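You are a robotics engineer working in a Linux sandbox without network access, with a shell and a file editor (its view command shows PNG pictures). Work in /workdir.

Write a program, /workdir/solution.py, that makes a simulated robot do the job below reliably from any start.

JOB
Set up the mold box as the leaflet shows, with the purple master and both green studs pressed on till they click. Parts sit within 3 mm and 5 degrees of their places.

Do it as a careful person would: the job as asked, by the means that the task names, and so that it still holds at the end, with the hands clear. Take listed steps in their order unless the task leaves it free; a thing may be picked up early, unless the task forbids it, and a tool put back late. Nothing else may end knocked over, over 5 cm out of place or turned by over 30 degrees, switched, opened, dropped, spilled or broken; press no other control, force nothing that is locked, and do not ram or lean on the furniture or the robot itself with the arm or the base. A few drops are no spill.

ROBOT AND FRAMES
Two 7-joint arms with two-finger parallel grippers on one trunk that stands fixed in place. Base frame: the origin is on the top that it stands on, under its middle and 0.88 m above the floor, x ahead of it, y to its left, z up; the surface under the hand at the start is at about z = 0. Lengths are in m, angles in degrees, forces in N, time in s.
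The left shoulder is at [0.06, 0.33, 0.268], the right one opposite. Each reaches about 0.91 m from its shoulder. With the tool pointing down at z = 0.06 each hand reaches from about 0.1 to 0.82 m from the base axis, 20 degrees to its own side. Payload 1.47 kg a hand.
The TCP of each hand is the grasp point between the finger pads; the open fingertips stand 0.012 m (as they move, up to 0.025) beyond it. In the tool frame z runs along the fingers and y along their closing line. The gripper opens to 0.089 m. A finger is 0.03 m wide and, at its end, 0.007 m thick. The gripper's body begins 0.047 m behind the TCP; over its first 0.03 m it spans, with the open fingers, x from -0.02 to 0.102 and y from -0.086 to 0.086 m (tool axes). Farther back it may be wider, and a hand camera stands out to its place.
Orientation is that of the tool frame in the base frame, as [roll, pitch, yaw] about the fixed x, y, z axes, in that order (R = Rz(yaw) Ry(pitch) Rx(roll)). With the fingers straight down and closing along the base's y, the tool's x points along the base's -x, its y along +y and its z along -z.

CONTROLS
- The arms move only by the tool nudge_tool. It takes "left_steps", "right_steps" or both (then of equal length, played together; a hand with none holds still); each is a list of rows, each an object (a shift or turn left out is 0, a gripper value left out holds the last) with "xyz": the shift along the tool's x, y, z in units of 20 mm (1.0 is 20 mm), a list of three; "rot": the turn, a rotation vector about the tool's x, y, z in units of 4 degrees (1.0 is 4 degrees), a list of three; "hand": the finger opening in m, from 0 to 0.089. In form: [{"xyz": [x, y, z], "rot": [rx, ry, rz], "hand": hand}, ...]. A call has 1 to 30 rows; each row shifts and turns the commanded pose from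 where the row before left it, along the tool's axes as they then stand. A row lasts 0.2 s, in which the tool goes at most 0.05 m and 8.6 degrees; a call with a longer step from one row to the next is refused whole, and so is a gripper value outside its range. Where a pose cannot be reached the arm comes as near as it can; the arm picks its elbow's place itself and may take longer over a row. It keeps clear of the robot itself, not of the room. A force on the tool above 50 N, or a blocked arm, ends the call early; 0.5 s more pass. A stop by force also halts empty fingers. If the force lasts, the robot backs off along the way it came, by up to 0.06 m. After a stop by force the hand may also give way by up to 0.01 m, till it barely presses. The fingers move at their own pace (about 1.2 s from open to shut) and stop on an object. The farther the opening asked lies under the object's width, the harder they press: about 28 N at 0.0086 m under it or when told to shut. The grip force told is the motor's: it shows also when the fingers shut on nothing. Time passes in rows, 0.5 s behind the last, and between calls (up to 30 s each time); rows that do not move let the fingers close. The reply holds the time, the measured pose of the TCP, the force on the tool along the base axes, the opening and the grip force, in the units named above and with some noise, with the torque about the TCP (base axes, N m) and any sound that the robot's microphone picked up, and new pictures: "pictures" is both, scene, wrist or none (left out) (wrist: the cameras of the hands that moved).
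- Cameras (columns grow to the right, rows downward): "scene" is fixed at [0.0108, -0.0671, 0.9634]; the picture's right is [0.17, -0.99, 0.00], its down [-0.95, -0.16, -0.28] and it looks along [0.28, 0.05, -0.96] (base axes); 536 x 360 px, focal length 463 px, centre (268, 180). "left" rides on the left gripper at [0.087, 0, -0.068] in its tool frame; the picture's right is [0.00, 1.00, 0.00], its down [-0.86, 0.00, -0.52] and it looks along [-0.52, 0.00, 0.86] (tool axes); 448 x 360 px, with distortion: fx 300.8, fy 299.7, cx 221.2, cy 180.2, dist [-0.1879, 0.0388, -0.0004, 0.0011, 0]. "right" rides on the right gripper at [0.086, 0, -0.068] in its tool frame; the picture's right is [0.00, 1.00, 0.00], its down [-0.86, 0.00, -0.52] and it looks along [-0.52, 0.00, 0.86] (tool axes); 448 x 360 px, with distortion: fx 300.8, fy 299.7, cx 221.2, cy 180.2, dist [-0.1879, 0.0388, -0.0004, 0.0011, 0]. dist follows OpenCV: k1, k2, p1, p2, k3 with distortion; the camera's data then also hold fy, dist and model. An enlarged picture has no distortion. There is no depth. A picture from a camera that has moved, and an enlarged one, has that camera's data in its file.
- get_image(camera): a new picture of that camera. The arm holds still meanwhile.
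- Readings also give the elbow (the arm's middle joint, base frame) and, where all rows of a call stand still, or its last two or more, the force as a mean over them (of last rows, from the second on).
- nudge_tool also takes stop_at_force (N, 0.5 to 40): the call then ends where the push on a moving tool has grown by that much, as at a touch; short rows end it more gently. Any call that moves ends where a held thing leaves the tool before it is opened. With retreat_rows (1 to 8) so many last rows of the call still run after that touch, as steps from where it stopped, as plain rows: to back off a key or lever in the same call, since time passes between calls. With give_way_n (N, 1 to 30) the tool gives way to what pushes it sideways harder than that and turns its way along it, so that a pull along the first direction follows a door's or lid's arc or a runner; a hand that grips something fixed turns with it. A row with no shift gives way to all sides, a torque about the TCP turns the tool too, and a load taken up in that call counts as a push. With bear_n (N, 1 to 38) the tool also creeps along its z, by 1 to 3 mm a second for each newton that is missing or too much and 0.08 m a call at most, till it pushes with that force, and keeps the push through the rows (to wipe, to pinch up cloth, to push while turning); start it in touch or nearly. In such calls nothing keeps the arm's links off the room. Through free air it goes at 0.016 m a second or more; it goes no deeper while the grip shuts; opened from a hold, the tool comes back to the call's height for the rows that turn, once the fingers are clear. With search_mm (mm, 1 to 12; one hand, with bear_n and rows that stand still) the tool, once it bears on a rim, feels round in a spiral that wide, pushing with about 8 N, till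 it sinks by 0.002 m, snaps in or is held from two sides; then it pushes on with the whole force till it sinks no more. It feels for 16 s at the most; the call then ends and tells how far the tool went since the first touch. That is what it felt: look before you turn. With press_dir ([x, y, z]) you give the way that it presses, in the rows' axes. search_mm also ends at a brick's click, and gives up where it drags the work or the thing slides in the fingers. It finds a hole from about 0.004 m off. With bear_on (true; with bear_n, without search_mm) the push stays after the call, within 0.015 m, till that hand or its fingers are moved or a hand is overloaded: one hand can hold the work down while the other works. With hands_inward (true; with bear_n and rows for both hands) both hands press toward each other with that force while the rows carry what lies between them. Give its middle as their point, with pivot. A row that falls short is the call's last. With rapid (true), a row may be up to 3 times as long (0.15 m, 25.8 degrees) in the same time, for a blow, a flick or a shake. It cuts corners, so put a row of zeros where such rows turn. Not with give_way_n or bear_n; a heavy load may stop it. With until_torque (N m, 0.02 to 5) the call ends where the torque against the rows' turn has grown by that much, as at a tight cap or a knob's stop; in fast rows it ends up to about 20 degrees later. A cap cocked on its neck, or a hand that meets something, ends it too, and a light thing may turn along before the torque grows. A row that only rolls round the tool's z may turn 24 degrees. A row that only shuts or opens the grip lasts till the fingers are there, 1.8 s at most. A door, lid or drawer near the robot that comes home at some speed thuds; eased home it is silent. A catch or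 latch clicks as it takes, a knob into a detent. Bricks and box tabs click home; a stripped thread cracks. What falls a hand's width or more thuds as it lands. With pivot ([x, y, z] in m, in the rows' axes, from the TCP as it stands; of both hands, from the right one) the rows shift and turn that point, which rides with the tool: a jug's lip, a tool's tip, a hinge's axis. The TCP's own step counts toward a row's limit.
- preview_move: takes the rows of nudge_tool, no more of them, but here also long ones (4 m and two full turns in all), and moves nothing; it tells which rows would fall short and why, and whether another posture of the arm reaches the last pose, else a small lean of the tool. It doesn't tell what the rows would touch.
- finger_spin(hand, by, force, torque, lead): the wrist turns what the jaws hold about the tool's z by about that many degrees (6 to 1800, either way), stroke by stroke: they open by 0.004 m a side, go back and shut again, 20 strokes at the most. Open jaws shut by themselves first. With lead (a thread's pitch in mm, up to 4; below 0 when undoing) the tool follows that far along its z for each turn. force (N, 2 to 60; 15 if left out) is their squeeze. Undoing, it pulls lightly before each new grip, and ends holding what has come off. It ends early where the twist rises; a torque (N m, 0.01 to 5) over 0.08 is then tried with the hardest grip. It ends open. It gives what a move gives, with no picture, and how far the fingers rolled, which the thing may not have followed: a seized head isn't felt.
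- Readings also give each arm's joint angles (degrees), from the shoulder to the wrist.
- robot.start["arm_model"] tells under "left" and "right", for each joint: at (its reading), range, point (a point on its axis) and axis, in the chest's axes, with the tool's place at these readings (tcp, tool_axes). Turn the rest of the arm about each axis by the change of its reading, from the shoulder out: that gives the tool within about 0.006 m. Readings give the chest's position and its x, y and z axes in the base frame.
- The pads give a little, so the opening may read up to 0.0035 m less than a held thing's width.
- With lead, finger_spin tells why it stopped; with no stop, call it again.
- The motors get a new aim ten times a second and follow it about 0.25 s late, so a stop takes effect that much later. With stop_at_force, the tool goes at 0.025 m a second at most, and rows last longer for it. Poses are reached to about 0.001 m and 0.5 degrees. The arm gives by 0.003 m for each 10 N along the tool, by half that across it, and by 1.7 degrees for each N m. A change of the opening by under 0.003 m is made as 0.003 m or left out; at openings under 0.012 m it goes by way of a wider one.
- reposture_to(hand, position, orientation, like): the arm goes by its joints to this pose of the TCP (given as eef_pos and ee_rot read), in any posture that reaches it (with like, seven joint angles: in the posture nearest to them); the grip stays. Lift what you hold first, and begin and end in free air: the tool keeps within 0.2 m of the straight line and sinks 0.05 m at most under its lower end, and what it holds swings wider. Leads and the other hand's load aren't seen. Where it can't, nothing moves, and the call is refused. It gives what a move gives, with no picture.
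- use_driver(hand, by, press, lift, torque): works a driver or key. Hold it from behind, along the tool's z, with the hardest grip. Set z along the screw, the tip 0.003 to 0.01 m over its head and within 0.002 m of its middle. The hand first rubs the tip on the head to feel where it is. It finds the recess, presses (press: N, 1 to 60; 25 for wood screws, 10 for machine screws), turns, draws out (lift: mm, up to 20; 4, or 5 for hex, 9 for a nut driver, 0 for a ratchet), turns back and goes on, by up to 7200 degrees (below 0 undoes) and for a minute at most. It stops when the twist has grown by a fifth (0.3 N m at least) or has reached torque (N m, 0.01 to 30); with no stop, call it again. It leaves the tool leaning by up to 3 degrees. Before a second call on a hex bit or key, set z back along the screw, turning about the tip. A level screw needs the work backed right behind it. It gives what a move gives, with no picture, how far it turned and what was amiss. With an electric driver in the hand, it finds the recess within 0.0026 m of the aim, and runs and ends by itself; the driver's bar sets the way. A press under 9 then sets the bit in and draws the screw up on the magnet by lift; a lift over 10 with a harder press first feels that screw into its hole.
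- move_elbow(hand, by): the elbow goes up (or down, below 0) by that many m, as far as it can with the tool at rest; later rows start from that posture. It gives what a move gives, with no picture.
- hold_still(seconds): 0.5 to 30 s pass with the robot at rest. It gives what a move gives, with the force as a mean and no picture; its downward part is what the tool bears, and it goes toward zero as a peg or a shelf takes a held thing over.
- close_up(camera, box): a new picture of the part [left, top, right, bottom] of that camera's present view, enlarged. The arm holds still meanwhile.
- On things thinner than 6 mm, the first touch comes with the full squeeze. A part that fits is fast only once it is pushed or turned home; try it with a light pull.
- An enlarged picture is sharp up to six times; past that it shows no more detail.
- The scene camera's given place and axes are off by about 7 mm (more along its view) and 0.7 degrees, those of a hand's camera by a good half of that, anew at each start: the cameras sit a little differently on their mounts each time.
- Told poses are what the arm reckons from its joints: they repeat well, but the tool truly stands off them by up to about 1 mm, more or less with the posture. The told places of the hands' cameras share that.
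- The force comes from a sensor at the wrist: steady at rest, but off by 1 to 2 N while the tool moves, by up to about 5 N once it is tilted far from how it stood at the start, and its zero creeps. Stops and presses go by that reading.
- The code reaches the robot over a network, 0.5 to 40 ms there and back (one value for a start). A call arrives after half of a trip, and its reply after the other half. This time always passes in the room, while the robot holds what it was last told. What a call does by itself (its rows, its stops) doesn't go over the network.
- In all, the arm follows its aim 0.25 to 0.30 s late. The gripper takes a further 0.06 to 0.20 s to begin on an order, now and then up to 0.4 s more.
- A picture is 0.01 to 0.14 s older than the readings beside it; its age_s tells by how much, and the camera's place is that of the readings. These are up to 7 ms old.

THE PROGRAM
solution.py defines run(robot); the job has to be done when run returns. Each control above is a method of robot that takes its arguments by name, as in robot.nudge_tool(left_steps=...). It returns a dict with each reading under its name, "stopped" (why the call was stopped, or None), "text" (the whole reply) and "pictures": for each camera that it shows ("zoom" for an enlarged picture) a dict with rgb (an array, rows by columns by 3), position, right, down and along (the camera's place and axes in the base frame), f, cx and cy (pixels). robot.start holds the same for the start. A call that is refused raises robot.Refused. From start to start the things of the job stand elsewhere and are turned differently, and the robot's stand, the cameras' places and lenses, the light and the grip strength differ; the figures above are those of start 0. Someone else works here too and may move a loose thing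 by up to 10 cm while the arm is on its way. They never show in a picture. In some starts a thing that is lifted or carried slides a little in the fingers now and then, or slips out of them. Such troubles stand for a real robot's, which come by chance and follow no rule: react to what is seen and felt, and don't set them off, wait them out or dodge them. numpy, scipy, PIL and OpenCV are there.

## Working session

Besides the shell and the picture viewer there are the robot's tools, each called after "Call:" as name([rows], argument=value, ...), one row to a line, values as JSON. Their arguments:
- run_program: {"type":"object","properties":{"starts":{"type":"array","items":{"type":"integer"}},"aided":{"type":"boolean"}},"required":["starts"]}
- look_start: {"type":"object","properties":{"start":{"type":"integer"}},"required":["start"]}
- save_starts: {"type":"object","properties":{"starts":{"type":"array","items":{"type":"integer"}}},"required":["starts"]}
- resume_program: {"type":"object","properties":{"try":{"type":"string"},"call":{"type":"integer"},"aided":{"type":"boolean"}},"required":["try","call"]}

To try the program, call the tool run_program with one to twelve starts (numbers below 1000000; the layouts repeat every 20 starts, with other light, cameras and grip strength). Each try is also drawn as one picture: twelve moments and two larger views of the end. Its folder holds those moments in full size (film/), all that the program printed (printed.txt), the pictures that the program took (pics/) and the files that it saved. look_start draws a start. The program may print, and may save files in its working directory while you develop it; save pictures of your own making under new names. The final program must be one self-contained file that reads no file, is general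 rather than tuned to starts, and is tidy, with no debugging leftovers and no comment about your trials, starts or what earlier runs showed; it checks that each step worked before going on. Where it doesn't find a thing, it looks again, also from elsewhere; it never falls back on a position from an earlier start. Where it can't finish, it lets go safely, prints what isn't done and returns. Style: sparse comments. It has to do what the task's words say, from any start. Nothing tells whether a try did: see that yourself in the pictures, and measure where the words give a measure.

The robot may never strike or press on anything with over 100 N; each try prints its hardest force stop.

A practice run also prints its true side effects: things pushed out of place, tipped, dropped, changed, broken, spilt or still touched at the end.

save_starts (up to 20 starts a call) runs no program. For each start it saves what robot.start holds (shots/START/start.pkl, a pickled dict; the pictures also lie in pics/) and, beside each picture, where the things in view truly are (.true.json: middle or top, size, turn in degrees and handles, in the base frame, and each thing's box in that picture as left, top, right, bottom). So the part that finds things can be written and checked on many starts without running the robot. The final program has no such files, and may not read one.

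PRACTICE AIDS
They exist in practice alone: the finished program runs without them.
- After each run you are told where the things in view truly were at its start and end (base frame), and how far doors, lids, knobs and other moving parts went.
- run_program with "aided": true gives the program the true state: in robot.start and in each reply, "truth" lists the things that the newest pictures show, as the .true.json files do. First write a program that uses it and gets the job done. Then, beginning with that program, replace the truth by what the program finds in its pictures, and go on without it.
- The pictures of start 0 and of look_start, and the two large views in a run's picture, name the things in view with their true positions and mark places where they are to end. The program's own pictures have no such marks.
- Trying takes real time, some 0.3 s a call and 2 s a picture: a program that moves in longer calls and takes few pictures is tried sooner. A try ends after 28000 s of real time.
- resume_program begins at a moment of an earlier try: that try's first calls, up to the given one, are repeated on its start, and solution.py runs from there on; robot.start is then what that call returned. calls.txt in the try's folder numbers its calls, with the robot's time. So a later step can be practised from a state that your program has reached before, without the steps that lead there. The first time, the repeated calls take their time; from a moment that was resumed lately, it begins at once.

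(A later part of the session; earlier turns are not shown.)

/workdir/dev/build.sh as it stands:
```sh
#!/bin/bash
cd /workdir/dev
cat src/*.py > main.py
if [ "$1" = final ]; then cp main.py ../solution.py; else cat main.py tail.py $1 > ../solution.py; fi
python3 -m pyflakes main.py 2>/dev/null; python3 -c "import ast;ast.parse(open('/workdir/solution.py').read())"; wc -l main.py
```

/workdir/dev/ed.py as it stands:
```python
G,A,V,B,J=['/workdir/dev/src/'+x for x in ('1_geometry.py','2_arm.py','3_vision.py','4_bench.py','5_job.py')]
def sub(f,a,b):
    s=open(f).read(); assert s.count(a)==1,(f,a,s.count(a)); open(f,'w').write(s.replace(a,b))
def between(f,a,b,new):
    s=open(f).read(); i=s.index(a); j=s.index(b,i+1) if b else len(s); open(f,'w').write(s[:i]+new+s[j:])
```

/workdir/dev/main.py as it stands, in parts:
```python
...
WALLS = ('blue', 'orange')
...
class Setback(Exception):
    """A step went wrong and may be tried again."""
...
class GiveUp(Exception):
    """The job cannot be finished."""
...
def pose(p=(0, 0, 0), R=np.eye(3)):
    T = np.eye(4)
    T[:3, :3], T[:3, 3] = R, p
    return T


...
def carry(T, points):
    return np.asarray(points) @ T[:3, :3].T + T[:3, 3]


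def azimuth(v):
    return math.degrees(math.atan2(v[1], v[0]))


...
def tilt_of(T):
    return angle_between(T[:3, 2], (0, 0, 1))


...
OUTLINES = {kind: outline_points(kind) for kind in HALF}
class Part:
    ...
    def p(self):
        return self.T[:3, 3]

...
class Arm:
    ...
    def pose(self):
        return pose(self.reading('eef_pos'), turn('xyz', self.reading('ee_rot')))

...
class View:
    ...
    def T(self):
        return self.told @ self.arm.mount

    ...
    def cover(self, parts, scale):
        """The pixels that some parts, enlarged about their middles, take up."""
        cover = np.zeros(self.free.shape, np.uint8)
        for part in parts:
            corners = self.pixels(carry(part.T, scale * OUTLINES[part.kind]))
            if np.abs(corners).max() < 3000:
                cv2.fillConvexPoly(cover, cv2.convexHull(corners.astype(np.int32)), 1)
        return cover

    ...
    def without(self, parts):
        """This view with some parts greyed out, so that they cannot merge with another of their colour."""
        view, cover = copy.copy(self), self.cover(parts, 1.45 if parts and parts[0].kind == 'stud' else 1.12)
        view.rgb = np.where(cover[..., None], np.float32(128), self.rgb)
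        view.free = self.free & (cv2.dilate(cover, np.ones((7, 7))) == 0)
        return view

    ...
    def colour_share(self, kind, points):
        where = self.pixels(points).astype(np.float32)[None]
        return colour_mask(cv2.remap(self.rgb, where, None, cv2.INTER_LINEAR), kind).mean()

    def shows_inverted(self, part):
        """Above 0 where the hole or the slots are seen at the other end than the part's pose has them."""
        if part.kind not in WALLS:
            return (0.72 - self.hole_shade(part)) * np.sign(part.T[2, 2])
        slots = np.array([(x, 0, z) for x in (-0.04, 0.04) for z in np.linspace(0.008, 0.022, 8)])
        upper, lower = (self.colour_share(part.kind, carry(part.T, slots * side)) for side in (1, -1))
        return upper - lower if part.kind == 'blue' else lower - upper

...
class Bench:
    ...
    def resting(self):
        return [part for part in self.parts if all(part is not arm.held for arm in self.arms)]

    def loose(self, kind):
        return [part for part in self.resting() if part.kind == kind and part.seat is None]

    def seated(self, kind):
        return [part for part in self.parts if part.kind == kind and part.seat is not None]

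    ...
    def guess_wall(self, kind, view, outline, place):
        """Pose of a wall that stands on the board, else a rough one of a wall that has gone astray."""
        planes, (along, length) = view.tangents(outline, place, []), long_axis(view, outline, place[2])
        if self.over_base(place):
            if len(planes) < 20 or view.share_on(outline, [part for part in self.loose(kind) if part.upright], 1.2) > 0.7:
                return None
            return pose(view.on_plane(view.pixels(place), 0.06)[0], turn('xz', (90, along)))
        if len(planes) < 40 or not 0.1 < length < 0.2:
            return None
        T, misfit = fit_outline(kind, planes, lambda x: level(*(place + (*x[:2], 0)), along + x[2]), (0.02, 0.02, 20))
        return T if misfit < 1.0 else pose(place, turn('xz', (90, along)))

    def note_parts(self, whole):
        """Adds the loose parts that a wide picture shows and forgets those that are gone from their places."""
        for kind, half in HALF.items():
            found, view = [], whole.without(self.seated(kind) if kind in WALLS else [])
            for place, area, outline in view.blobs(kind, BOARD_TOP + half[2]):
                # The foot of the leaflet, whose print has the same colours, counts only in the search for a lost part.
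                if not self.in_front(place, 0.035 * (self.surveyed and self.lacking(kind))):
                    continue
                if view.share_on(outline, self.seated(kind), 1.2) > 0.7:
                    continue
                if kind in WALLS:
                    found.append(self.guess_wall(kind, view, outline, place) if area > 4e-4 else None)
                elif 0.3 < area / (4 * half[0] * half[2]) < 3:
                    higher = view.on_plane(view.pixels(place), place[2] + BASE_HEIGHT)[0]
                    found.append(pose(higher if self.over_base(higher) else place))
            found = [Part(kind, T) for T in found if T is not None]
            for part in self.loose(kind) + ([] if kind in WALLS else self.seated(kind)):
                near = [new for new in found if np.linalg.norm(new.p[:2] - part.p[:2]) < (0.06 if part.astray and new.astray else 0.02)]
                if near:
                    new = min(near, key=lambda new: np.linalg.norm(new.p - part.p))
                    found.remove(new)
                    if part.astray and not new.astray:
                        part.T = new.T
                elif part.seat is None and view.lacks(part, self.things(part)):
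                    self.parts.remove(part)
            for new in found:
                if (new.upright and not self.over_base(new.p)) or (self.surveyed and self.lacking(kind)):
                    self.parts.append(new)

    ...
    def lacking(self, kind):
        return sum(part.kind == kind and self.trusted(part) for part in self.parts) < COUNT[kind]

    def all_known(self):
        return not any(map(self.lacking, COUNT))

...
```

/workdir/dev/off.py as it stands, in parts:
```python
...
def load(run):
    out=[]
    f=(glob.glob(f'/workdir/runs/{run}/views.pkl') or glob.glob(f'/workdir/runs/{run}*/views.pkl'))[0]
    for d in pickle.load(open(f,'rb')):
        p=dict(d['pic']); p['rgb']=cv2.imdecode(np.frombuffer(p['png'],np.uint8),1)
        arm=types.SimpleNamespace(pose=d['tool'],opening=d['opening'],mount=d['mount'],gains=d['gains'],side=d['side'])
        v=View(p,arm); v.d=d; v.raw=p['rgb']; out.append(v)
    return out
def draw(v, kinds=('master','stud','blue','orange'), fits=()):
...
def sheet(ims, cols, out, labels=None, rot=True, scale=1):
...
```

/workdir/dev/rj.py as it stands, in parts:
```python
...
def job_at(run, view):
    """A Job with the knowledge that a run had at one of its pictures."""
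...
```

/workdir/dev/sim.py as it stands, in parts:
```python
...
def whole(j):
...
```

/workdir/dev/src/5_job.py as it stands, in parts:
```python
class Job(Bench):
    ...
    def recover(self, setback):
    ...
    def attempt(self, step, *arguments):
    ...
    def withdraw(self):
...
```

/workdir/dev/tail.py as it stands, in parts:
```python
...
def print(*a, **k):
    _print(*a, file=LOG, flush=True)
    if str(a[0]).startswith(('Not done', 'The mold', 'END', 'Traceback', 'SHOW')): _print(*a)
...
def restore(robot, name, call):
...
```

View /workdir/runs/042_start144/film.png

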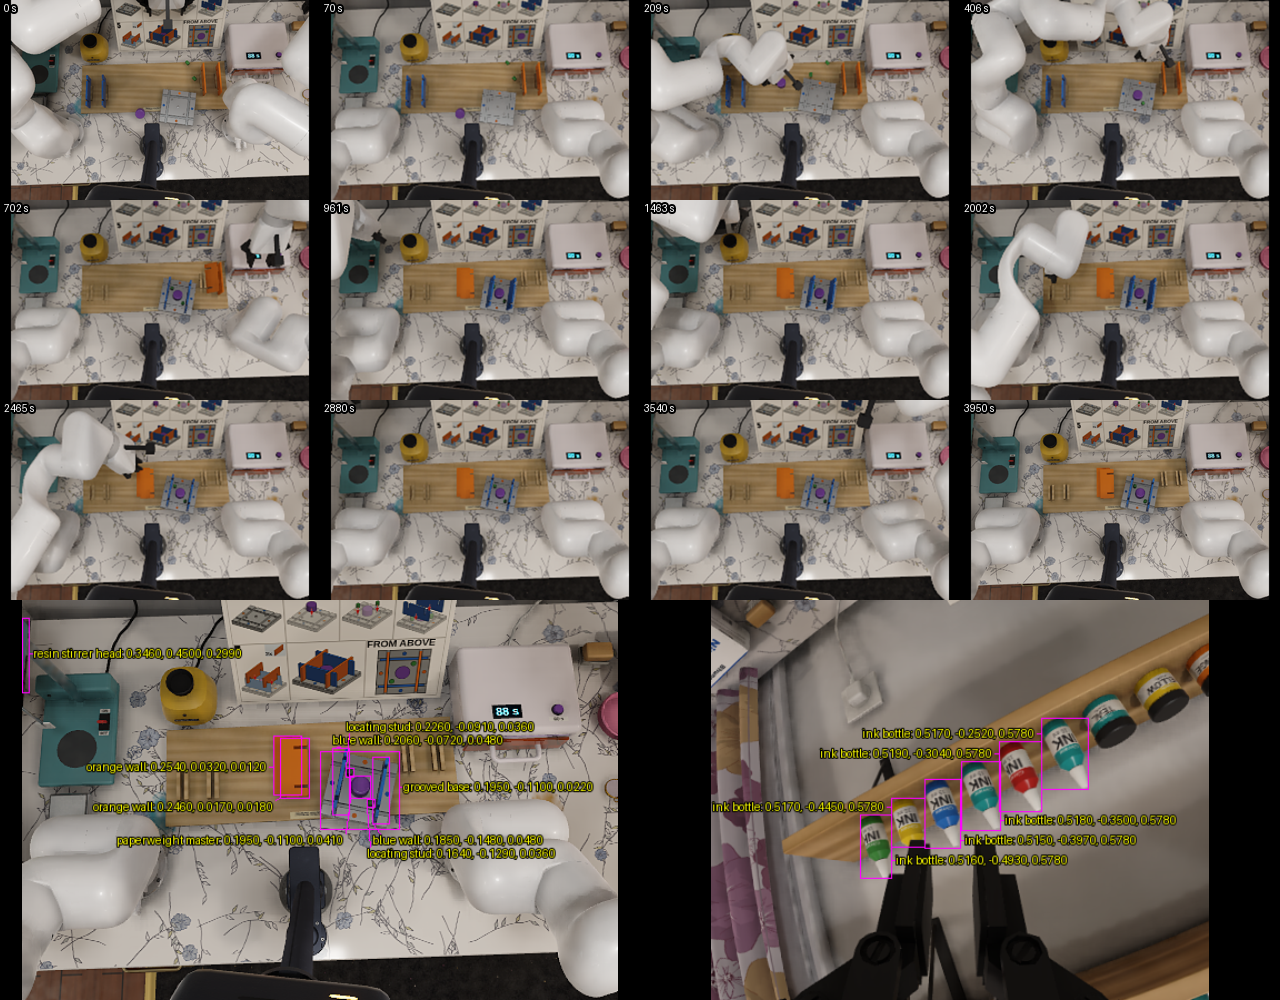

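```bash
cd /workdir/dev; sed -n 116,160p ../runs/042_start144/log.txt | cut -c1-220; cat vw.py; sed -n 400,414p ../runs/042_start144/moves.txt | cut -c1-220; grep -n -E "^(40[5-9]|41[0-2]) " ../runs/042_start144/moves.txt | cut -c1-220
```

```text
STEP #394 advance ['orange'] t=594 cpu=59
  refine 0.04 n35 blue [ 0.1964 -0.0597  0.0477] tilt 0 az -12 | no truth
  seated True drift -0.7 [3] blue [ 0.1962 -0.0603  0.0477] tilt 0 az -12 | no truth
  refine 0.21 n48 blue [ 0.18   -0.1383  0.0477] tilt 0 az -12 | no truth
  seated True drift 0.3 [3] blue [ 0.1799 -0.1386  0.0477] tilt 0 az -12 | no truth
  refine 0.74 n48 orange [ 0.2505 -0.2037  0.036 ] tilt 0 az -180 | no truth
  refine 0.95 n48 orange [ 0.2505 -0.2039  0.036 ] tilt 0 az -179 | no truth
      #410 nudge_tool ['stopped in row 8 (right hand): the held thing left the tool; the commanded pose is now the measured one']
Setback: the orange wall slipped out of the fingers
  refine 0.11 n48 blue [ 0.1967 -0.0599  0.0477] tilt 0 az -12 | no truth
  seated True drift -0.5 [3] blue [ 0.1967 -0.06    0.0477] tilt 0 az -12 | no truth
  refine 0.34 n48 blue [ 0.1803 -0.1382  0.0477] tilt 0 az -12 | no truth
  seated True drift 0.3 [3] blue [ 0.1803 -0.1383  0.0477] tilt 0 az -12 | no truth
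  refine 2.59 n48 orange [ 0.2524 -0.2725  0.036 ] tilt 0 az -178 | no truth
Setback: that was no orange wall
Setback: that was no orange wall
  inspect 1.45 left orange [ 0.2512 -0.2521  0.0461] tilt 57 az 0 | no truth
  refine 3.94 n48 orange [ 0.2512 -0.253   0.0461] tilt 57 az 2 | no truth
  picked #574 right head -1 w 0.012 in_hand [-0.0228 -0.      0.0184] q [ 23. -24.  20. 156. -17.  70.  51.]
      #578 touch 5 at [ 0.3  0.4 26.4]
  let go #578 [0.2347 0.0214 0.076 ] part [0.2582 0.0151 0.0597] head -180 q [ 42.  14.  27. 127. -18.  60. -99.]
STEP #580 advance ['orange'] t=861 cpu=76
Setback: that was no orange wall
Setback: that was no orange wall
Setback: that was no orange wall
Setback: that was no orange wall
Setback: that was no orange wall
Setback: that was no orange wall
Setback: that was no orange wall
Setback: the orange wall is not where it was
Setback: that was no orange wall
  inspect 1.64 right orange [0.2475 0.0232 0.0278] tilt 97 az 5 | no truth
Setback: out of reach
  refine 0.55 n48 blue [ 0.2016 -0.0784  0.0472] tilt 0 az -11 | no truth
  seated False drift -0.2 [3] blue [ 0.2039 -0.0667  0.0472] tilt 0 az -11 | no truth
  refine 0.48 n48 blue [ 0.1886 -0.1531  0.0472] tilt 0 az -8 | no truth
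  seated False drift 2.0 [3] blue [ 0.1902 -0.1456  0.0472] tilt 0 az -11 | no truth
  refine 0.95 n48 blue [ 0.2018 -0.0781  0.0481] tilt 0 az -11 | no truth
  seated False drift 0.3 [3] blue [ 0.2041 -0.0665  0.0481] tilt 0 az -11 | no truth
  refine 0.57 n48 blue [ 0.1888 -0.1559  0.0481] tilt 0 az -11 | no truth
  seated False drift 2.8 [3] blue [ 0.1909 -0.1455  0.0481] tilt 0 az -11 | no truth
One blue wall does not sit right.
One blue wall does not sit right.
STEP #1250 advance ['blue'] t=1946 cpu=135
Setback: that was no blue wall
from off import *
run,kind=sys.argv[1:3]; vs=load(run); lo,hi=int(sys.argv[3]),int(sys.argv[4])
ids=[i for i,v in enumerate(vs) if lo<=v.d['call']<=hi][:int(sys.argv[5]) if len(sys.argv)>5 else 8]
sheet([draw(vs[i],(kind,),[(k,T) for k,T,s in vs[i].d['parts'] if k==kind]) for i in ids],4,'../v/a.png',['%d %s'%(vs[i].d['call'],vs[i].d['tag'][-2]) for i in ids],scale=0.8)
550 reposture_to right [0.2394, -0.1009, 0.2616] [-179.8, -23.9, 179.8] [25.9, -21.9, 11.7, 131.7, 18.0, 89.8, -147.0] [0.0, 0.2, 0.5] 0.0495 [25.0, -22.0, 12.0, 132.0, 18.0, 90.0, -147.0] None
552 reposture_to right [0.352, -0.1834, 0.4826] [169.7, 5.7, 167.6] [13.0, -31.0, 5.7, 105.6, 8.9, 95.0, -148.4] [0.2, 0.2, 0.3] 0.0495 [13.0, -31.0, 6.0, 106.0, 9.0, 95.0, -148.0] None
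553 reposture_to right [0.2889, -0.3317, 0.6993] [156.9, 33.7, 142.8] [1.4, -39.8, -0.5, 79.6, -0.7, 100.2, -149.3] [0.2, 0.1, 1.0] 0.0495 [0.0, -40.0, 0.0, 80.0, 0.0, 100.0, -150.0] None
554 reposture_to left [0.38, 0.1452, 0.6332] [-158.9, 20.3, -152.5] [23.9, -21.6, 5.9, 78.0, -2.4, 94.8, -127.1] [-0.5, 0.3, -0.3] 0.0504 [23.0, -22.0, 6.0, 78.0, -2.0, 94.0, -127.0] None
555 reposture_to left [0.3257, -0.0787, 0.5246] [-163.5, 8.5, -162.0] [42.9, -4.2, 15.0, 77.6, -2.9, 88.3, -105.6] [-0.3, 0.2, -0.4] 0.0504 [45.0, -4.0, 13.0, 77.0, -3.0, 88.0, -106.0] None
556 reposture_to left [0.2567, -0.2486, 0.196] [-179.9, -0.1, -119.8] [57.1, 30.1, 18.7, 82.9, -10.0, 68.4, -42.7] [-0.6, 0.2, -0.3] 0.0504 [58.0, 30.0, 18.0, 83.0, -9.0, 69.0, -43.0] None
558 reposture_to left [0.256, -0.2484, 0.2262] [-179.7, -0.1, -142.5] [56.5, 29.2, 20.1, 79.6, -10.1, 72.7, -65.3] [0.1, 0.0, -0.6] 0.0504 [58.0, 29.0, 19.0, 79.0, -9.0, 73.0, -66.0] None
559 reposture_to left [0.2532, -0.249, 0.2262] [-179.8, -0.1, 172.4] [58.8, 29.0, 17.2, 79.3, -8.5, 72.8, -111.1] [-0.2, 0.0, -0.5] 0.0504 [58.0, 29.0, 18.0, 79.0, -9.0, 73.0, -111.0] None
560 reposture_to left [0.2519, -0.2491, 0.1962] [-180.0, -0.2, 150.0] [55.7, 30.5, 21.1, 82.7, -11.1, 69.0, -131.8] [-0.2, 0.3, -0.7] 0.0504 [58.0, 30.0, 18.0, 83.0, -10.0, 69.0, -133.0] None
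562 reposture_to left [0.3503, -0.1491, 0.3956] [-170.8, 7.9, 167.1] [41.4, 7.8, 18.9, 83.9, -2.0, 76.6, -133.4] [0.1, 0.1, -0.3] 0.0504 [41.0, 8.0, 19.0, 84.0, -2.0, 77.0, -133.0] None
563 reposture_to left [0.3524, -0.0182, 0.5553] [-160.7, 15.1, -177.2] [28.3, -13.9, 16.5, 84.3, 6.1, 84.7, -133.9] [-0.5, 0.0, -0.3] 0.0504 [27.0, -14.0, 18.0, 84.0, 6.0, 85.0, -134.0] None
564 reposture_to left [0.2889, 0.3294, 0.6983] [-157.3, 33.8, -143.2] [1.3, -40.0, -0.1, 79.9, -0.7, 100.1, -149.4] [0.2, -0.5, -0.3] 0.0504 [0.0, -40.0, 0.0, 80.0, 0.0, 100.0, -150.0] None
565 reposture_to right [0.3732, -0.2244, 0.4352] [164.9, 4.9, 70.9] [14.0, -32.3, 9.7, 114.8, -8.4, 88.9, -49.4] [-0.3, 0.2, 0.6] 0.0495 [14.0, -32.0, 10.0, 115.0, -8.0, 89.0, -50.0] None
566 reposture_to right [0.2736, -0.2221, 0.1779] [147.0, 0.0, -0.9] [25.2, -24.6, 21.0, 149.4, -15.0, 77.9, 49.9] [-0.2, 0.1, 1.1] 0.0495 [26.0, -24.0, 20.0, 149.0, -16.0, 78.0, 50.0] None
568 nudge_tool right [0.2737, -0.2221, 0.1767] [147.0, 0.0, -0.9] [25.2, -24.5, 21.0, 149.5, -15.0, 77.7, 50.0] [-0.2, -0.1, 1.2] 0.0717 (1, None) None
305:406 nudge_tool right [0.2506, -0.2037, 0.1493] [179.8, 0.0, 0.6] [36.0, -47.6, -2.5, 168.3, -2.3, 59.5, 34.9] [0.1, -0.1, -0.1] 0.024 (1, None) None
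306:407 nudge_tool right [0.2508, -0.203, 0.1046] [179.8, 0.0, 0.6] [35.6, -40.9, -2.4, 173.1, -2.3, 48.0, 34.8] [0.0, -0.3, 0.0] 0.024 (10, 5) None
307:408 nudge_tool right [0.2504, -0.2033, 0.0642] [179.8, 0.0, 0.6] [35.4, -31.5, -2.3, 176.1, -2.4, 35.6, 34.8] [0.0, -0.1, 0.0] 0.024 (8, 5) None
308:409 nudge_tool right [0.2503, -0.2038, 0.064] [179.6, 0.0, 0.5] [35.3, -31.5, -2.2, 176.1, -2.5, 35.7, 35.0] [0.5, -2.2, 0.0] 0.006 (1, None) None
309:410 nudge_tool right [0.2502, -0.2034, 0.1594] [179.8, 0.0, 0.6] [35.2, -48.7, -1.4, 167.0, -1.4, 61.7, 34.3] [-0.2, -0.2, 0.0] 0.0 (8, None) stopped in row 8 (right hand): the held thing left the tool;
310:411 nudge_tool right [0.2503, -0.2033, 0.1593] [179.8, 0.0, 0.6] [35.2, -48.6, -1.4, 167.0, -1.4, 61.7, 34.3] [-0.2, -0.2, -0.1] 0.0 (1, None) None
311:412 nudge_tool right [0.2503, -0.2034, 0.1592] [179.8, 0.0, 0.6] [35.2, -48.6, -1.4, 167.0, -1.4, 61.7, 34.3] [-0.2, -0.3, 0.0] 0.0495 (1, None) None
```

```bash
cd /workdir/dev; cat off.py | head -60; python3 - <<'EOF'
from off import *
vs=load('042_start144')
for i,v in enumerate(vs):
    if 400<=v.d['call']<=700 and 'outline' in v.d['tag']: print(i,v.d['call'],v.d['tag'][-3:],v.d['side'],v.d['tool'][:3,3].round(3))
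EOF
```

```text
import sys, pickle, types, glob
sys.path.insert(0,'/workdir/dev')
from main import *
np.set_printoptions(precision=4, suppress=True, linewidth=200)
def load(run):
    out=[]
    f=(glob.glob(f'/workdir/runs/{run}/views.pkl') or glob.glob(f'/workdir/runs/{run}*/views.pkl'))[0]
    for d in pickle.load(open(f,'rb')):
        p=dict(d['pic']); p['rgb']=cv2.imdecode(np.frombuffer(p['png'],np.uint8),1)
        arm=types.SimpleNamespace(pose=d['tool'],opening=d['opening'],mount=d['mount'],gains=d['gains'],side=d['side'])
        v=View(p,arm); v.d=d; v.raw=p['rgb']; out.append(v)
    return out
def draw(v, kinds=('master','stud','blue','orange'), fits=()):
    im=np.clip(v.rgb,0,255).astype(np.uint8).copy()
    im[~v.free]//=2
    for k in kinds:
        cs=cv2.findContours(colour_mask(v.rgb,k).astype(np.uint8),cv2.RETR_EXTERNAL,cv2.CHAIN_APPROX_NONE)[0]
        cv2.drawContours(im,cs,-1,(255,255,0),1)
    for k,T in fits:
        h=cv2.convexHull((v.pixels(carry(T,OUTLINES[k]))*16).astype(np.int32)); cv2.polylines(im,[h],True,(255,0,0),1,cv2.LINE_AA,4)
    return im
def sheet(ims, cols, out, labels=None, rot=True, scale=1):
    ims=[np.ascontiguousarray(i[::-1,::-1] if rot else i) for i in ims]
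    H=max(i.shape[0] for i in ims); W=max(i.shape[1] for i in ims)
    S=np.zeros((H*((len(ims)+cols-1)//cols),W*cols,3),np.uint8)
    for n,i in enumerate(ims):
        if labels: cv2.putText(i,str(labels[n]),(3,14),cv2.FONT_HERSHEY_SIMPLEX,0.5,(0,255,255),1)
        S[n//cols*H:n//cols*H+i.shape[0],n%cols*W:n%cols*W+i.shape[1]]=i
    if scale!=1: S=cv2.resize(S,None,fx=scale,fy=scale,interpolation=cv2.INTER_AREA)
    cv2.imwrite(out,S[...,::-1])
73 401 ['g', 'refine', 'outline'] right [ 0.25  -0.203  0.164]
74 405 ['g', 'refine', 'outline'] right [ 0.25  -0.203  0.159]
90 455 ['g', 'refine', 'outline'] right [ 0.192 -0.105  0.217]
91 456 ['g', 'refine', 'outline'] right [ 0.192 -0.105  0.217]
92 458 ['g', 'refine', 'outline'] right [ 0.251 -0.265  0.165]
93 460 ['g', 'inspect', 'outline'] right [ 0.253 -0.272  0.196]
94 463 ['g', 'inspect', 'outline'] right [ 0.263 -0.251  0.196]
109 503 ['g', 'inspect', 'outline'] right [ 0.256 -0.249  0.196]
110 506 ['g', 'inspect', 'outline'] right [ 0.254 -0.251  0.196]
125 557 ['g', 'inspect', 'outline'] left [ 0.257 -0.249  0.196]
126 561 ['g', 'inspect', 'outline'] left [ 0.252 -0.249  0.196]
127 569 ['g', 'refine', 'outline'] right [ 0.274 -0.222  0.177]
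128 582 ['g', 'inspect', 'outline'] right [0.258 0.014 0.181]
129 584 ['g', 'inspect', 'outline'] right [0.244 0.029 0.181]
144 652 ['g', 'inspect', 'outline'] right [0.248 0.022 0.196]
145 654 ['g', 'inspect', 'outline'] right [0.237 0.022 0.196]
```

```bash
cd /workdir/dev; python3 - <<'EOF'
from off import *
vs=load('042_start144')
ids=[73,92,93,94,125,126,127,128,129,144,145]
sheet([draw(vs[i],('orange',),[(k,T) for k,T,s in vs[i].d['parts'] if k=='orange']) for i in ids],4,'../v/a.png',['%d %s'%(vs[i].d['call'],vs[i].d['tag'][-2]) for i in ids],scale=0.8)
EOF
```

```text
(no output)
```

View /workdir/v/a.png

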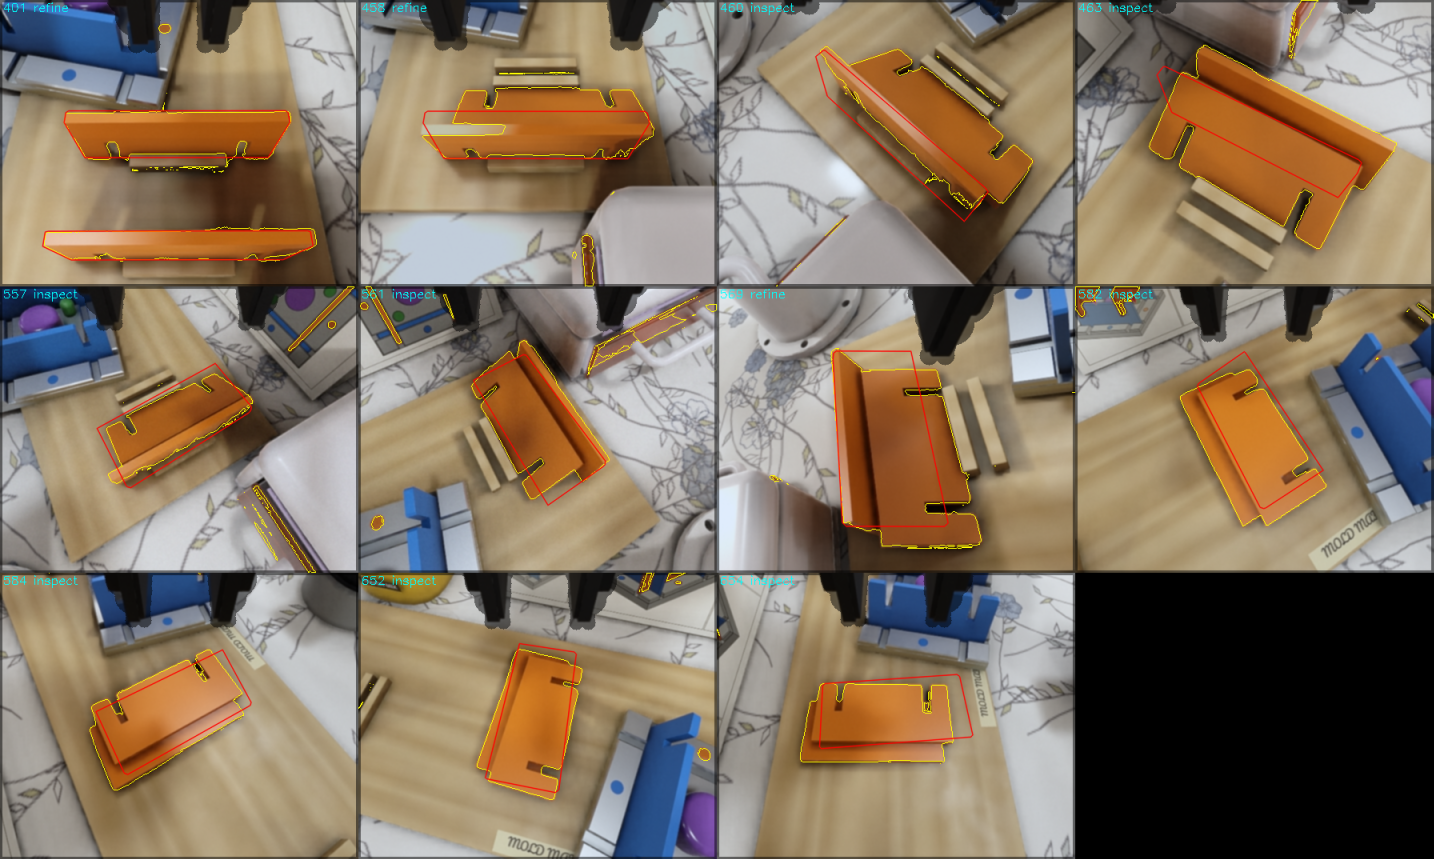

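```bash
cd /workdir/dev; cat x_res.py; cat rj.py; python3 - <<'EOF'
from off import *
vs=load('042_start144')
last=None
for i,v in enumerate(vs):
    b=v.d['base']
    if b is not None and (last is None or np.linalg.norm(b[:2,3]-last)>0.002):
        print(i,v.d['call'],v.d['tag'][-4:],v.d['side'],b[:3,3].round(4),round(azimuth(b[:3,0]),1)); last=b[:2,3]
EOF
```

```text
def _drop(arm):
    kind = arm.held.kind
    print('SHOW drop', kind, (arm.pose @ arm.in_hand)[:3, 3].round(3), '#%d' % DEV['calls'])
    arm.link.call('nudge_tool', **{arm.side + '_steps': [{'hand': min(0.089, arm.opening + 0.012)}, {}, {}]})
    arm.grip(0)
    part, arm.held = arm.held, None
    raise Slipped(arm, part)
_hob = Job.hover_over_base
def hob(self, *a, **k):
    path = _hob(self, *a, **k)
    arm = self.arm
    if arm.held and DROPS and DROPS[0][0] == arm.held.kind and DROPS[0][1] <= len(self.seated(arm.held.kind)):
        _, _, dx, dy, dz, yaw = DROPS.pop(0)
        T = moved(arm.aim, (dx / 1000, dy / 1000, dz / 1000)) @ level(0, 0, 0, yaw)
        arm.slide(T, 0.01)
        _drop(arm)
    return path
Job.hover_over_base = hob
def _run(robot):
    job = restore(robot, NAME, CALL)
    try:
        if not any(job.attempt(job.advance) for _ in range(40)):
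            raise GiveUp('the parts do not stay in their places')
        print('The mold box is set up.')
    except GiveUp as reason:
        print(f"Not done, as {reason}.")
    finally:
        job.withdraw()
from off import *
import main
def job_at(run, view):
    """A Job with the knowledge that a run had at one of its pictures."""
    st=pickle.load(open(f'/workdir/runs/{run}/start.pkl','rb'))
    j=main.Job(types.SimpleNamespace(start=st))
    d=load(run)[view].d
    states=pickle.load(open(f'/workdir/runs/{run}/states.pkl','rb'))
    s=pickle.loads(states[min(states)])
    j.board,j.base,j.cleats,j.surveyed=d['board'],d['base'],s['cleats'],True; j.zones=room_solids(j.board)
    for k,T,seat in d['parts']:
        p=Part(k,T); p.seat=seat; j.parts.append(p)
    return j,d
1 12 ['attempt', 'find_board', 'scan', 'overview'] right [ 0.1481 -0.0955  0.0254] -99.2
4 27 ['g', 'attempt', 'g', 'calibrate'] left [ 0.1501 -0.1033  0.0289] -99.7
5 31 ['g', 'attempt', 'g', 'calibrate'] left [ 0.1468 -0.1047  0.028 ] -99.5
6 33 ['g', 'attempt', 'g', 'calibrate'] left [ 0.1415 -0.0992  0.0287] -99.6
7 37 ['g', 'attempt', 'g', 'calibrate'] left [ 0.1488 -0.0958  0.0289] -99.6
8 40 ['g', 'attempt', 'g', 'calibrate'] left [ 0.1406 -0.0981  0.0293] -99.5
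9 46 ['g', 'attempt', 'g', 'calibrate'] right [ 0.146  -0.1003  0.027 ] -99.4
11 51 ['g', 'attempt', 'g', 'calibrate'] right [ 0.144  -0.1017  0.0237] -99.3
12 53 ['g', 'attempt', 'g', 'calibrate'] right [ 0.1437 -0.0974  0.024 ] -99.2
13 55 ['g', 'attempt', 'g', 'calibrate'] right [ 0.1474 -0.0977  0.0233] -99.4
14 58 ['g', 'attempt', 'g', 'calibrate'] right [ 0.1441 -0.0974  0.0234] -99.4
15 60 ['g', 'find_parts', 'scan', 'overview'] right [ 0.1456 -0.0995  0.027 ] -99.2
21 100 ['centre_base', 'g', 'g', 'measure_base'] right [ 0.187  -0.1005  0.0259] -99.2
66 367 ['sits', 'g', 'refine', 'outline'] right [ 0.1886 -0.0992  0.0271] -102.4
131 592 ['recover', 'search', 'scan', 'overview'] left [ 0.1958 -0.106   0.0264] -101.4
132 594 ['recover', 'search', 'scan', 'overview'] left [ 0.1957 -0.1085  0.0264] -101.6
134 604 ['recover', 'search', 'scan', 'overview'] left [ 0.1961 -0.106   0.0271] -101.5
148 664 ['recover', 'search', 'scan', 'overview'] left [ 0.1959 -0.1081  0.0267] -101.5
151 676 ['recover', 'search', 'scan', 'overview'] left [ 0.1953 -0.106   0.0267] -101.6
163 730 ['recover', 'search', 'scan', 'overview'] right [ 0.1955 -0.108   0.0273] -101.7
164 733 ['recover', 'search', 'scan', 'overview'] right [ 0.1956 -0.1051  0.0273] -101.5
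165 736 ['recover', 'search', 'scan', 'overview'] right [ 0.1955 -0.1072  0.0266] -101.5
166 740 ['recover', 'search', 'scan', 'overview'] right [ 0.1935 -0.1045  0.0279] -101.6
168 746 ['recover', 'search', 'scan', 'overview'] right [ 0.1963 -0.1056  0.0278] -101.5
170 757 ['recover', 'search', 'scan', 'overview'] left [ 0.1962 -0.1079  0.0273] -101.7
172 765 ['recover', 'search', 'scan', 'overview'] left [ 0.1957 -0.1048  0.0255] -102.2
176 785 ['advance', 'g', 'inspect', 'outline'] left [ 0.1966 -0.107   0.0271] -101.6
198 863 ['recover', 'search', 'scan', 'overview'] right [ 0.1955 -0.1045  0.0284] -101.7
200 873 ['recover', 'search', 'scan', 'overview'] left [ 0.1967 -0.1069  0.0276] -101.6
212 926 ['recover', 'search', 'scan', 'overview'] left [ 0.1958 -0.1087  0.0266] -101.6
215 938 ['recover', 'search', 'scan', 'overview'] right [ 0.196  -0.1058  0.0276] -101.5
229 997 ['recover', 'search', 'scan', 'overview'] right [ 0.1943 -0.1074  0.0276] -101.8
230 999 ['recover', 'search', 'scan', 'overview'] right [ 0.1961 -0.106   0.027 ] -101.5
240 1043 ['advance', 'g', 'inspect', 'outline'] left [ 0.195  -0.1081  0.0266] -101.7
246 1060 ['recover', 'search', 'scan', 'overview'] left [ 0.1959 -0.1061  0.0268] -101.5
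261 1116 ['recover', 'search', 'scan', 'overview'] left [ 0.1963 -0.1083  0.0268] -102.0
264 1129 ['recover', 'search', 'scan', 'overview'] left [ 0.1957 -0.1058  0.0272] -101.5
267 1148 ['recover', 'search', 'scan', 'overview'] right [ 0.1958 -0.1078  0.0271] -101.8
272 1172 ['attempt', 'recover', 'scan', 'overview'] left [ 0.1957 -0.1057  0.0266] -101.6
279 1200 ['recover', 'search', 'scan', 'overview'] left [ 0.1958 -0.108   0.0286] -101.5
281 1211 ['recover', 'search', 'scan', 'overview'] left [ 0.1958 -0.1058  0.0277] -101.5
303 1272 ['recover', 'search', 'scan', 'overview'] left [ 0.1962 -0.1078  0.0264] -101.8
304 1277 ['recover', 'search', 'scan', 'overview'] right [ 0.1942 -0.1069  0.028 ] -101.9
311 1299 ['advance', 'g', 'inspect', 'outline'] right [ 0.1961 -0.1062  0.0271] -101.4
320 1366 ['g', 'advance', 'box_is_sound', 'overview'] right [ 0.1955 -0.1095  0.027 ] -103.7
325 1389 ['recover', 'search', 'scan', 'overview'] left [ 0.1965 -0.1114  0.0273] -104.0
331 1407 ['recover', 'search', 'scan', 'overview'] right [ 0.1965 -0.1092  0.0275] -103.8
336 1425 ['recover', 'search', 'scan', 'overview'] right [ 0.1988 -0.1102  0.0265] -103.5
337 1427 ['attempt', 'recover', 'scan', 'overview'] right [ 0.1948 -0.1089  0.0284] -103.2
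343 1465 ['g', 'advance', 'box_is_sound', 'overview'] right [ 0.1968 -0.1104  0.0269] -103.8
386 1598 ['recover', 'search', 'scan', 'overview'] left [ 0.1946 -0.111   0.0275] -104.1
389 1609 ['recover', 'search', 'scan', 'overview'] right [ 0.1965 -0.1096  0.027 ] -103.9
390 1616 ['recover', 'search', 'scan', 'overview'] left [ 0.1942 -0.1102  0.0262] -103.9
393 1625 ['recover', 'search', 'scan', 'overview'] right [ 0.1963 -0.1097  0.0266] -103.9
450 1837 ['recover', 'search', 'scan', 'overview'] left [ 0.1944 -0.1113  0.028 ] -104.1
451 1844 ['recover', 'search', 'scan', 'overview'] right [ 0.1966 -0.1102  0.0267] -104.1
481 1979 ['recover', 'search', 'scan', 'overview'] right [ 0.194  -0.109   0.0252] -103.6
483 1987 ['recover', 'search', 'scan', 'overview'] left [ 0.1967 -0.1102  0.027 ] -103.8
498 2053 ['recover', 'search', 'scan', 'overview'] left [ 0.1949 -0.1111  0.0278] -104.0
499 2058 ['recover', 'search', 'scan', 'overview'] right [ 0.1969 -0.1099  0.0272] -104.0
514 2122 ['recover', 'search', 'scan', 'overview'] right [ 0.1952 -0.1113  0.0272] -104.0
521 2156 ['recover', 'search', 'scan', 'overview'] right [ 0.1962 -0.1093  0.0276] -103.9
530 2188 ['recover', 'search', 'scan', 'overview'] right [ 0.1954 -0.1114  0.027 ] -104.1
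535 2215 ['recover', 'search', 'scan', 'overview'] left [ 0.1958 -0.1094  0.0272] -103.7
547 2263 ['recover', 'search', 'scan', 'overview'] left [ 0.197  -0.1111  0.0272] -103.9
557 2304 ['advance', 'g', 'inspect', 'outline'] right [ 0.196  -0.1089  0.0265] -103.9
562 2319 ['recover', 'search', 'scan', 'overview'] left [ 0.1956 -0.111   0.0278] -104.1
573 2364 ['advance', 'g', 'inspect', 'outline'] right [ 0.1961 -0.1089  0.0268] -103.8
577 2377 ['recover', 'search', 'scan', 'overview'] left [ 0.1956 -0.1111  0.0279] -104.2
579 2383 ['recover', 'search', 'scan', 'overview'] left [ 0.1986 -0.1122  0.028 ] -104.1
581 2394 ['recover', 'search', 'scan', 'overview'] left [ 0.1959 -0.1093  0.0271] -103.9
594 2448 ['recover', 'search', 'scan', 'overview'] left [ 0.1965 -0.1115  0.027 ] -104.1
597 2461 ['recover', 'search', 'scan', 'overview'] left [ 0.1963 -0.1092  0.0272] -103.9
```

```bash
cd /workdir/dev; awk '$1>=570 && $1<=592' ../runs/042_start144/moves.txt | cut -c1-200; python3 - <<'EOF'
from off import *
vs=load('042_start144')
ids=[i for i,v in enumerate(vs) if v.d['call'] in (454,455,582,584,588,589,590,591,592,593,594) ]+[i for i,v in enumerate(vs) if 1235<v.d['call']<1251]
ids=ids[:12]
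sheet([draw(vs[i],('blue',),[(k,T) for k,T,s in vs[i].d['parts'] if k=='blue']) for i in ids],4,'../v/a.png',['%d %s'%(vs[i].d['call'],vs[i].d['tag'][-2]) for i in ids],scale=0.8)
EOF
```

```text
570 nudge_tool right [0.2738, -0.2229, 0.1669] [146.9, 0.1, -1.0] [25.0, -23.5, 21.2, 150.5, -15.3, 76.0, 50.8] [-0.2, 0.2, 1.0] 0.0717 (1, None) None
571 nudge_tool right [0.2741, -0.2227, 0.0926] [146.9, 0.1, -0.9] [22.9, -12.5, 23.2, 155.3, -20.0, 62.3, 58.8] [-0.1, 0.1, 1.1] 0.0717 (15, 5) None
572 nudge_tool right [0.273, -0.2451, 0.0588] [146.9, 0.1, -0.9] [20.3, -8.8, 22.0, 159.5, -25.3, 54.9, 61.8] [0.1, 0.1, 1.0] 0.0717 (8, 5) None
573 nudge_tool right [0.274, -0.2438, 0.0622] [147.7, -0.4, -0.2] [20.5, -10.5, 21.9, 160.2, -24.7, 54.4, 60.6] [-3.8, -2.5, 13.6] 0.0252 (1, None) None
574 nudge_tool right [0.2731, -0.2445, 0.1375] [146.9, 0.1, -0.8] [23.3, -23.5, 20.4, 156.1, -17.3, 69.8, 50.7] [-0.2, -0.1, 0.0] 0.012 (7, None) None
575 reposture_to right [0.2782, -0.1119, 0.1416] [176.6, 27.0, 89.2] [35.1, -8.1, 21.5, 140.1, -15.4, 69.2, -25.9] [0.1, 0.0, -0.1] 0.012 [33.0, -8.0, 24.0, 140.0, -15.0, 69.0, -26.0] None
576 reposture_to right [0.2346, 0.0208, 0.1335] [-160.1, 2.2, -179.8] [41.6, 6.9, 27.7, 124.4, -13.0, 68.2, -103.4] [-0.2, -0.2, 0.0] 0.012 [42.0, 7.0, 27.0, 124.0, -13.0, 68.0, -103.0] None
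578 nudge_tool right [0.2347, 0.0214, 0.076] [-160.0, 2.4, -179.9] [42.1, 13.8, 26.9, 127.1, -17.7, 60.1, -98.8] [0.1, -0.2, 0.7] 0.012 (17, 5) stopped in row 14 (right hand): the force on the tool ch
579 nudge_tool right [0.2347, 0.0214, 0.0759] [-160.0, 2.4, -179.9] [42.1, 13.8, 26.9, 127.1, -17.7, 60.1, -98.8] [-0.1, 0.0, 0.6] 0.0279 (1, None) None
580 nudge_tool right [0.2345, 0.0214, 0.1213] [-160.1, 2.4, 180.0] [41.3, 8.3, 28.1, 125.1, -14.0, 66.4, -102.1] [-0.3, 0.0, 0.6] 0.0279 (4, None) None
581 reposture_to right [0.2576, 0.0143, 0.1811] [179.9, 0.1, 150.2] [36.0, -11.6, 23.4, 136.5, 5.5, 54.2, -94.4] [-0.1, 0.2, 0.1] 0.0279 [37.0, -11.0, 22.0, 136.0, 5.0, 54.0, -94.0] None
583 reposture_to right [0.2435, 0.0294, 0.181] [-179.9, 0.0, 60.1] [32.0, -10.7, 29.9, 135.0, 6.7, 54.5, -2.5] [-0.1, 0.0, 0.2] 0.0279 [35.0, -10.0, 27.0, 135.0, 6.0, 54.0, -2.0] None
585 reposture_to right [0.2494, -0.025, 0.2245] [-177.4, -8.9, 73.6] [32.6, -29.1, 20.6, 145.0, 18.8, 56.6, -32.0] [-0.1, 0.1, 0.3] 0.0279 [32.0, -29.0, 21.0, 145.0, 19.0, 57.0, -32.0] None
586 reposture_to right [0.2382, -0.0607, 0.2619] [-180.0, -24.1, 90.0] [32.9, -47.1, 11.4, 154.7, 30.9, 58.7, -61.4] [0.1, 0.2, -0.3] 0.0279 [32.0, -47.0, 12.0, 155.0, 32.0, 59.0, -62.0] None
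588 reposture_to right [0.3331, -0.1453, 0.5028] [151.4, -3.7, 128.8] [18.2, -43.3, 4.8, 117.3, 14.5, 79.3, -104.7] [-0.2, 0.1, 0.0] 0.0279 [16.0, -44.0, 6.0, 117.0, 15.0, 79.0, -106.0] None
589 reposture_to right [0.2882, -0.3298, 0.6983] [157.3, 33.9, 143.1] [1.5, -40.1, -0.2, 80.0, -0.9, 100.1, -149.4] [-0.2, 0.2, 0.4] 0.0279 [0.0, -40.0, 0.0, 80.0, 0.0, 100.0, -150.0] None
590 reposture_to left [0.3307, 0.1662, 0.4965] [-169.5, 15.6, -168.2] [10.6, -39.3, 11.5, 110.6, 7.9, 89.2, -147.6] [-0.6, -0.1, -0.5] 0.0504 [11.0, -39.0, 12.0, 111.0, 8.0, 89.0, -148.0] None
591 reposture_to left [0.2405, 0.1015, 0.2646] [180.0, -4.1, 179.8] [20.9, -37.9, 22.3, 140.9, 16.4, 78.8, -145.5] [-0.6, 0.2, -0.6] 0.0504 [20.0, -38.0, 23.0, 141.0, 17.0, 79.0, -146.0] None
```

View /workdir/v/a.png

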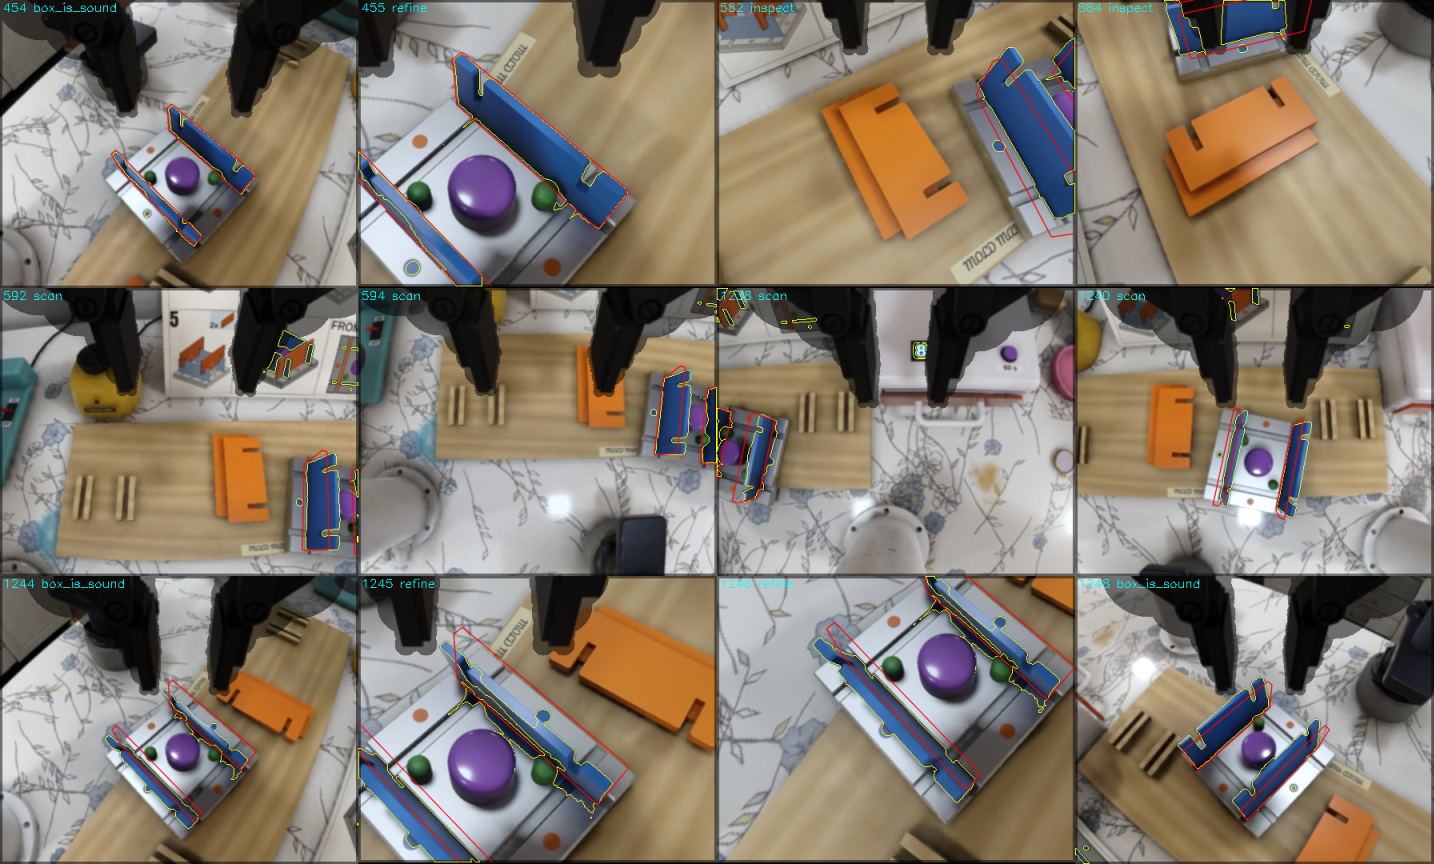

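```bash
cd /workdir/dev; cat > e.py <<'EOF'
from ed import *
sub(V,"""        view, cover = copy.copy(self), self.cover(parts, 1.45 if parts and parts[0].kind == 'stud' else 1.12)""",
"""        view, cover = copy.copy(self), self.cover(parts, 1.45 if parts and parts[0].kind == 'stud' else (1.12, 2, 1.12))""")
sub(V,"""carry(part.T, scale * OUTLINES[part.kind])""","""carry(part.T, OUTLINES[part.kind] * scale)""")
sub(V,"""    def shows_inverted(self, part):""","""    def shows_standing(self, wall):
        return not wall.astray and self.colour_share(wall.kind, carry(wall.T, np.linspace((-0.05, 0, 0.022), (0.05, 0, 0.022)))) > 0.7

    def shows_inverted(self, part):""")
sub(B,"""        if len(planes) < 40 or not 0.1 < length < 0.2:""","""        if len(planes) < (20 if self.lost(kind) else 40) or not 0.1 < length < 0.2:""")
sub(B,"""            found, view = [], whole.without(self.seated(kind) if kind in WALLS else [])
""","""            # A lost wall may lie against the other one of its colour.
            masked = [part for part in self.resting() if part.kind == kind in WALLS
                      and (part.seat is not None or self.lost(kind) and whole.shows_standing(part))]
            found, view = [], whole.without(masked)
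""")
sub(B,"0.035 * (self.surveyed and self.lacking(kind))","0.035 * self.lost(kind)")
sub(B,"""            for part in self.loose(kind) + ([] if kind in WALLS else self.seated(kind)):""","""            for part in [part for part in self.resting() if part.kind == kind and part not in masked]:""")
sub(B,"or (self.surveyed and self.lacking(kind)):","or self.lost(kind):")
sub(B,"""    def all_known(self):""","""    def lost(self, kind):
        return self.surveyed and self.lacking(kind)

    def all_known(self):""")
EOF
python3 e.py; ./build.sh; cat > t32.py <<'EOF'
from rj import *
run='042_start144'
vs=load(run)
for i in range(75,90):
    j,d=job_at(run,i)
    n=len(j.parts)
    j.note_parts(vs[i])
    print(i,d['call'],d['tag'][-2:],[(p.kind,p.p.round(3),round(tilt_of(p.T)),round(azimuth(p.T[:3,0]))) for p in j.parts if p.kind=='orange'])
EOF
python3 t32.py
```

```text
1751 main.py
75 414 ['scan', 'overview'] [('orange', array([ 0.251, -0.264,  0.036]), 0, -180), ('orange', array([ 0.264, -0.23 ,  0.036]), 90, -4)]
76 417 ['scan', 'overview'] [('orange', array([ 0.251, -0.264,  0.036]), 0, -180), ('orange', array([ 0.26 , -0.238,  0.036]), 90, 180)]
77 419 ['scan', 'overview'] [('orange', array([ 0.251, -0.264,  0.036]), 0, -180), ('orange', array([ 0.245, -0.231,  0.036]), 0, 24)]
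78 422 ['scan', 'overview'] [('orange', array([ 0.251, -0.264,  0.036]), 0, -180)]
79 425 ['scan', 'overview'] [('orange', array([ 0.251, -0.264,  0.036]), 0, -180)]
80 428 ['scan', 'overview'] [('orange', array([ 0.251, -0.264,  0.036]), 0, -180)]
81 430 ['scan', 'overview'] [('orange', array([ 0.251, -0.264,  0.036]), 0, -180)]
82 435 ['scan', 'overview'] [('orange', array([ 0.251, -0.264,  0.036]), 0, -180)]
83 437 ['scan', 'overview'] [('orange', array([ 0.251, -0.264,  0.036]), 0, -180)]
84 439 ['scan', 'overview'] [('orange', array([ 0.251, -0.264,  0.036]), 0, -180)]
85 442 ['scan', 'overview'] [('orange', array([ 0.251, -0.264,  0.036]), 0, -180)]
86 444 ['scan', 'overview'] [('orange', array([ 0.251, -0.264,  0.036]), 0, -180)]
87 446 ['scan', 'overview'] [('orange', array([ 0.251, -0.264,  0.036]), 0, -180)]
88 451 ['scan', 'overview'] [('orange', array([ 0.251, -0.264,  0.036]), 0, -180)]
89 454 ['box_is_sound', 'overview'] [('orange', array([ 0.251, -0.264,  0.036]), 0, -180)]
```

```bash
cd /workdir/dev; cat > x_slip.py <<'EOF'
NAME, CALL = '042_start144', 394
def _run(robot):
    job = restore(robot, NAME, CALL)
    for a in job.arms: a.aim = a.pose
    job.arm = job.arms[1]
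    job.parts.remove(min(job.loose('orange'), key=lambda p: np.linalg.norm(p.p - job.arm.pose[:3, 3])))
    try:
        job.recover(Setback())
        if not any(job.attempt(job.advance) for _ in range(40)):
            raise GiveUp('the parts do not stay in their places')
        print('The mold box is set up.')
    except GiveUp as reason:
        print(f"Not done, as {reason}.")
    finally:
        job.withdraw()
EOF
./build.sh x_slip.py; sed -n 408,414p ../runs/042_start144/calls.txt | cut -c1-160
```

```text
1751 main.py
408 607.5 s nudge_tool
409 608.8 s nudge_tool
410 611.0 s nudge_tool
411 611.8 s nudge_tool
412 613.3 s nudge_tool
413 615.9 s reposture_to
414 615.9 s get_image
```

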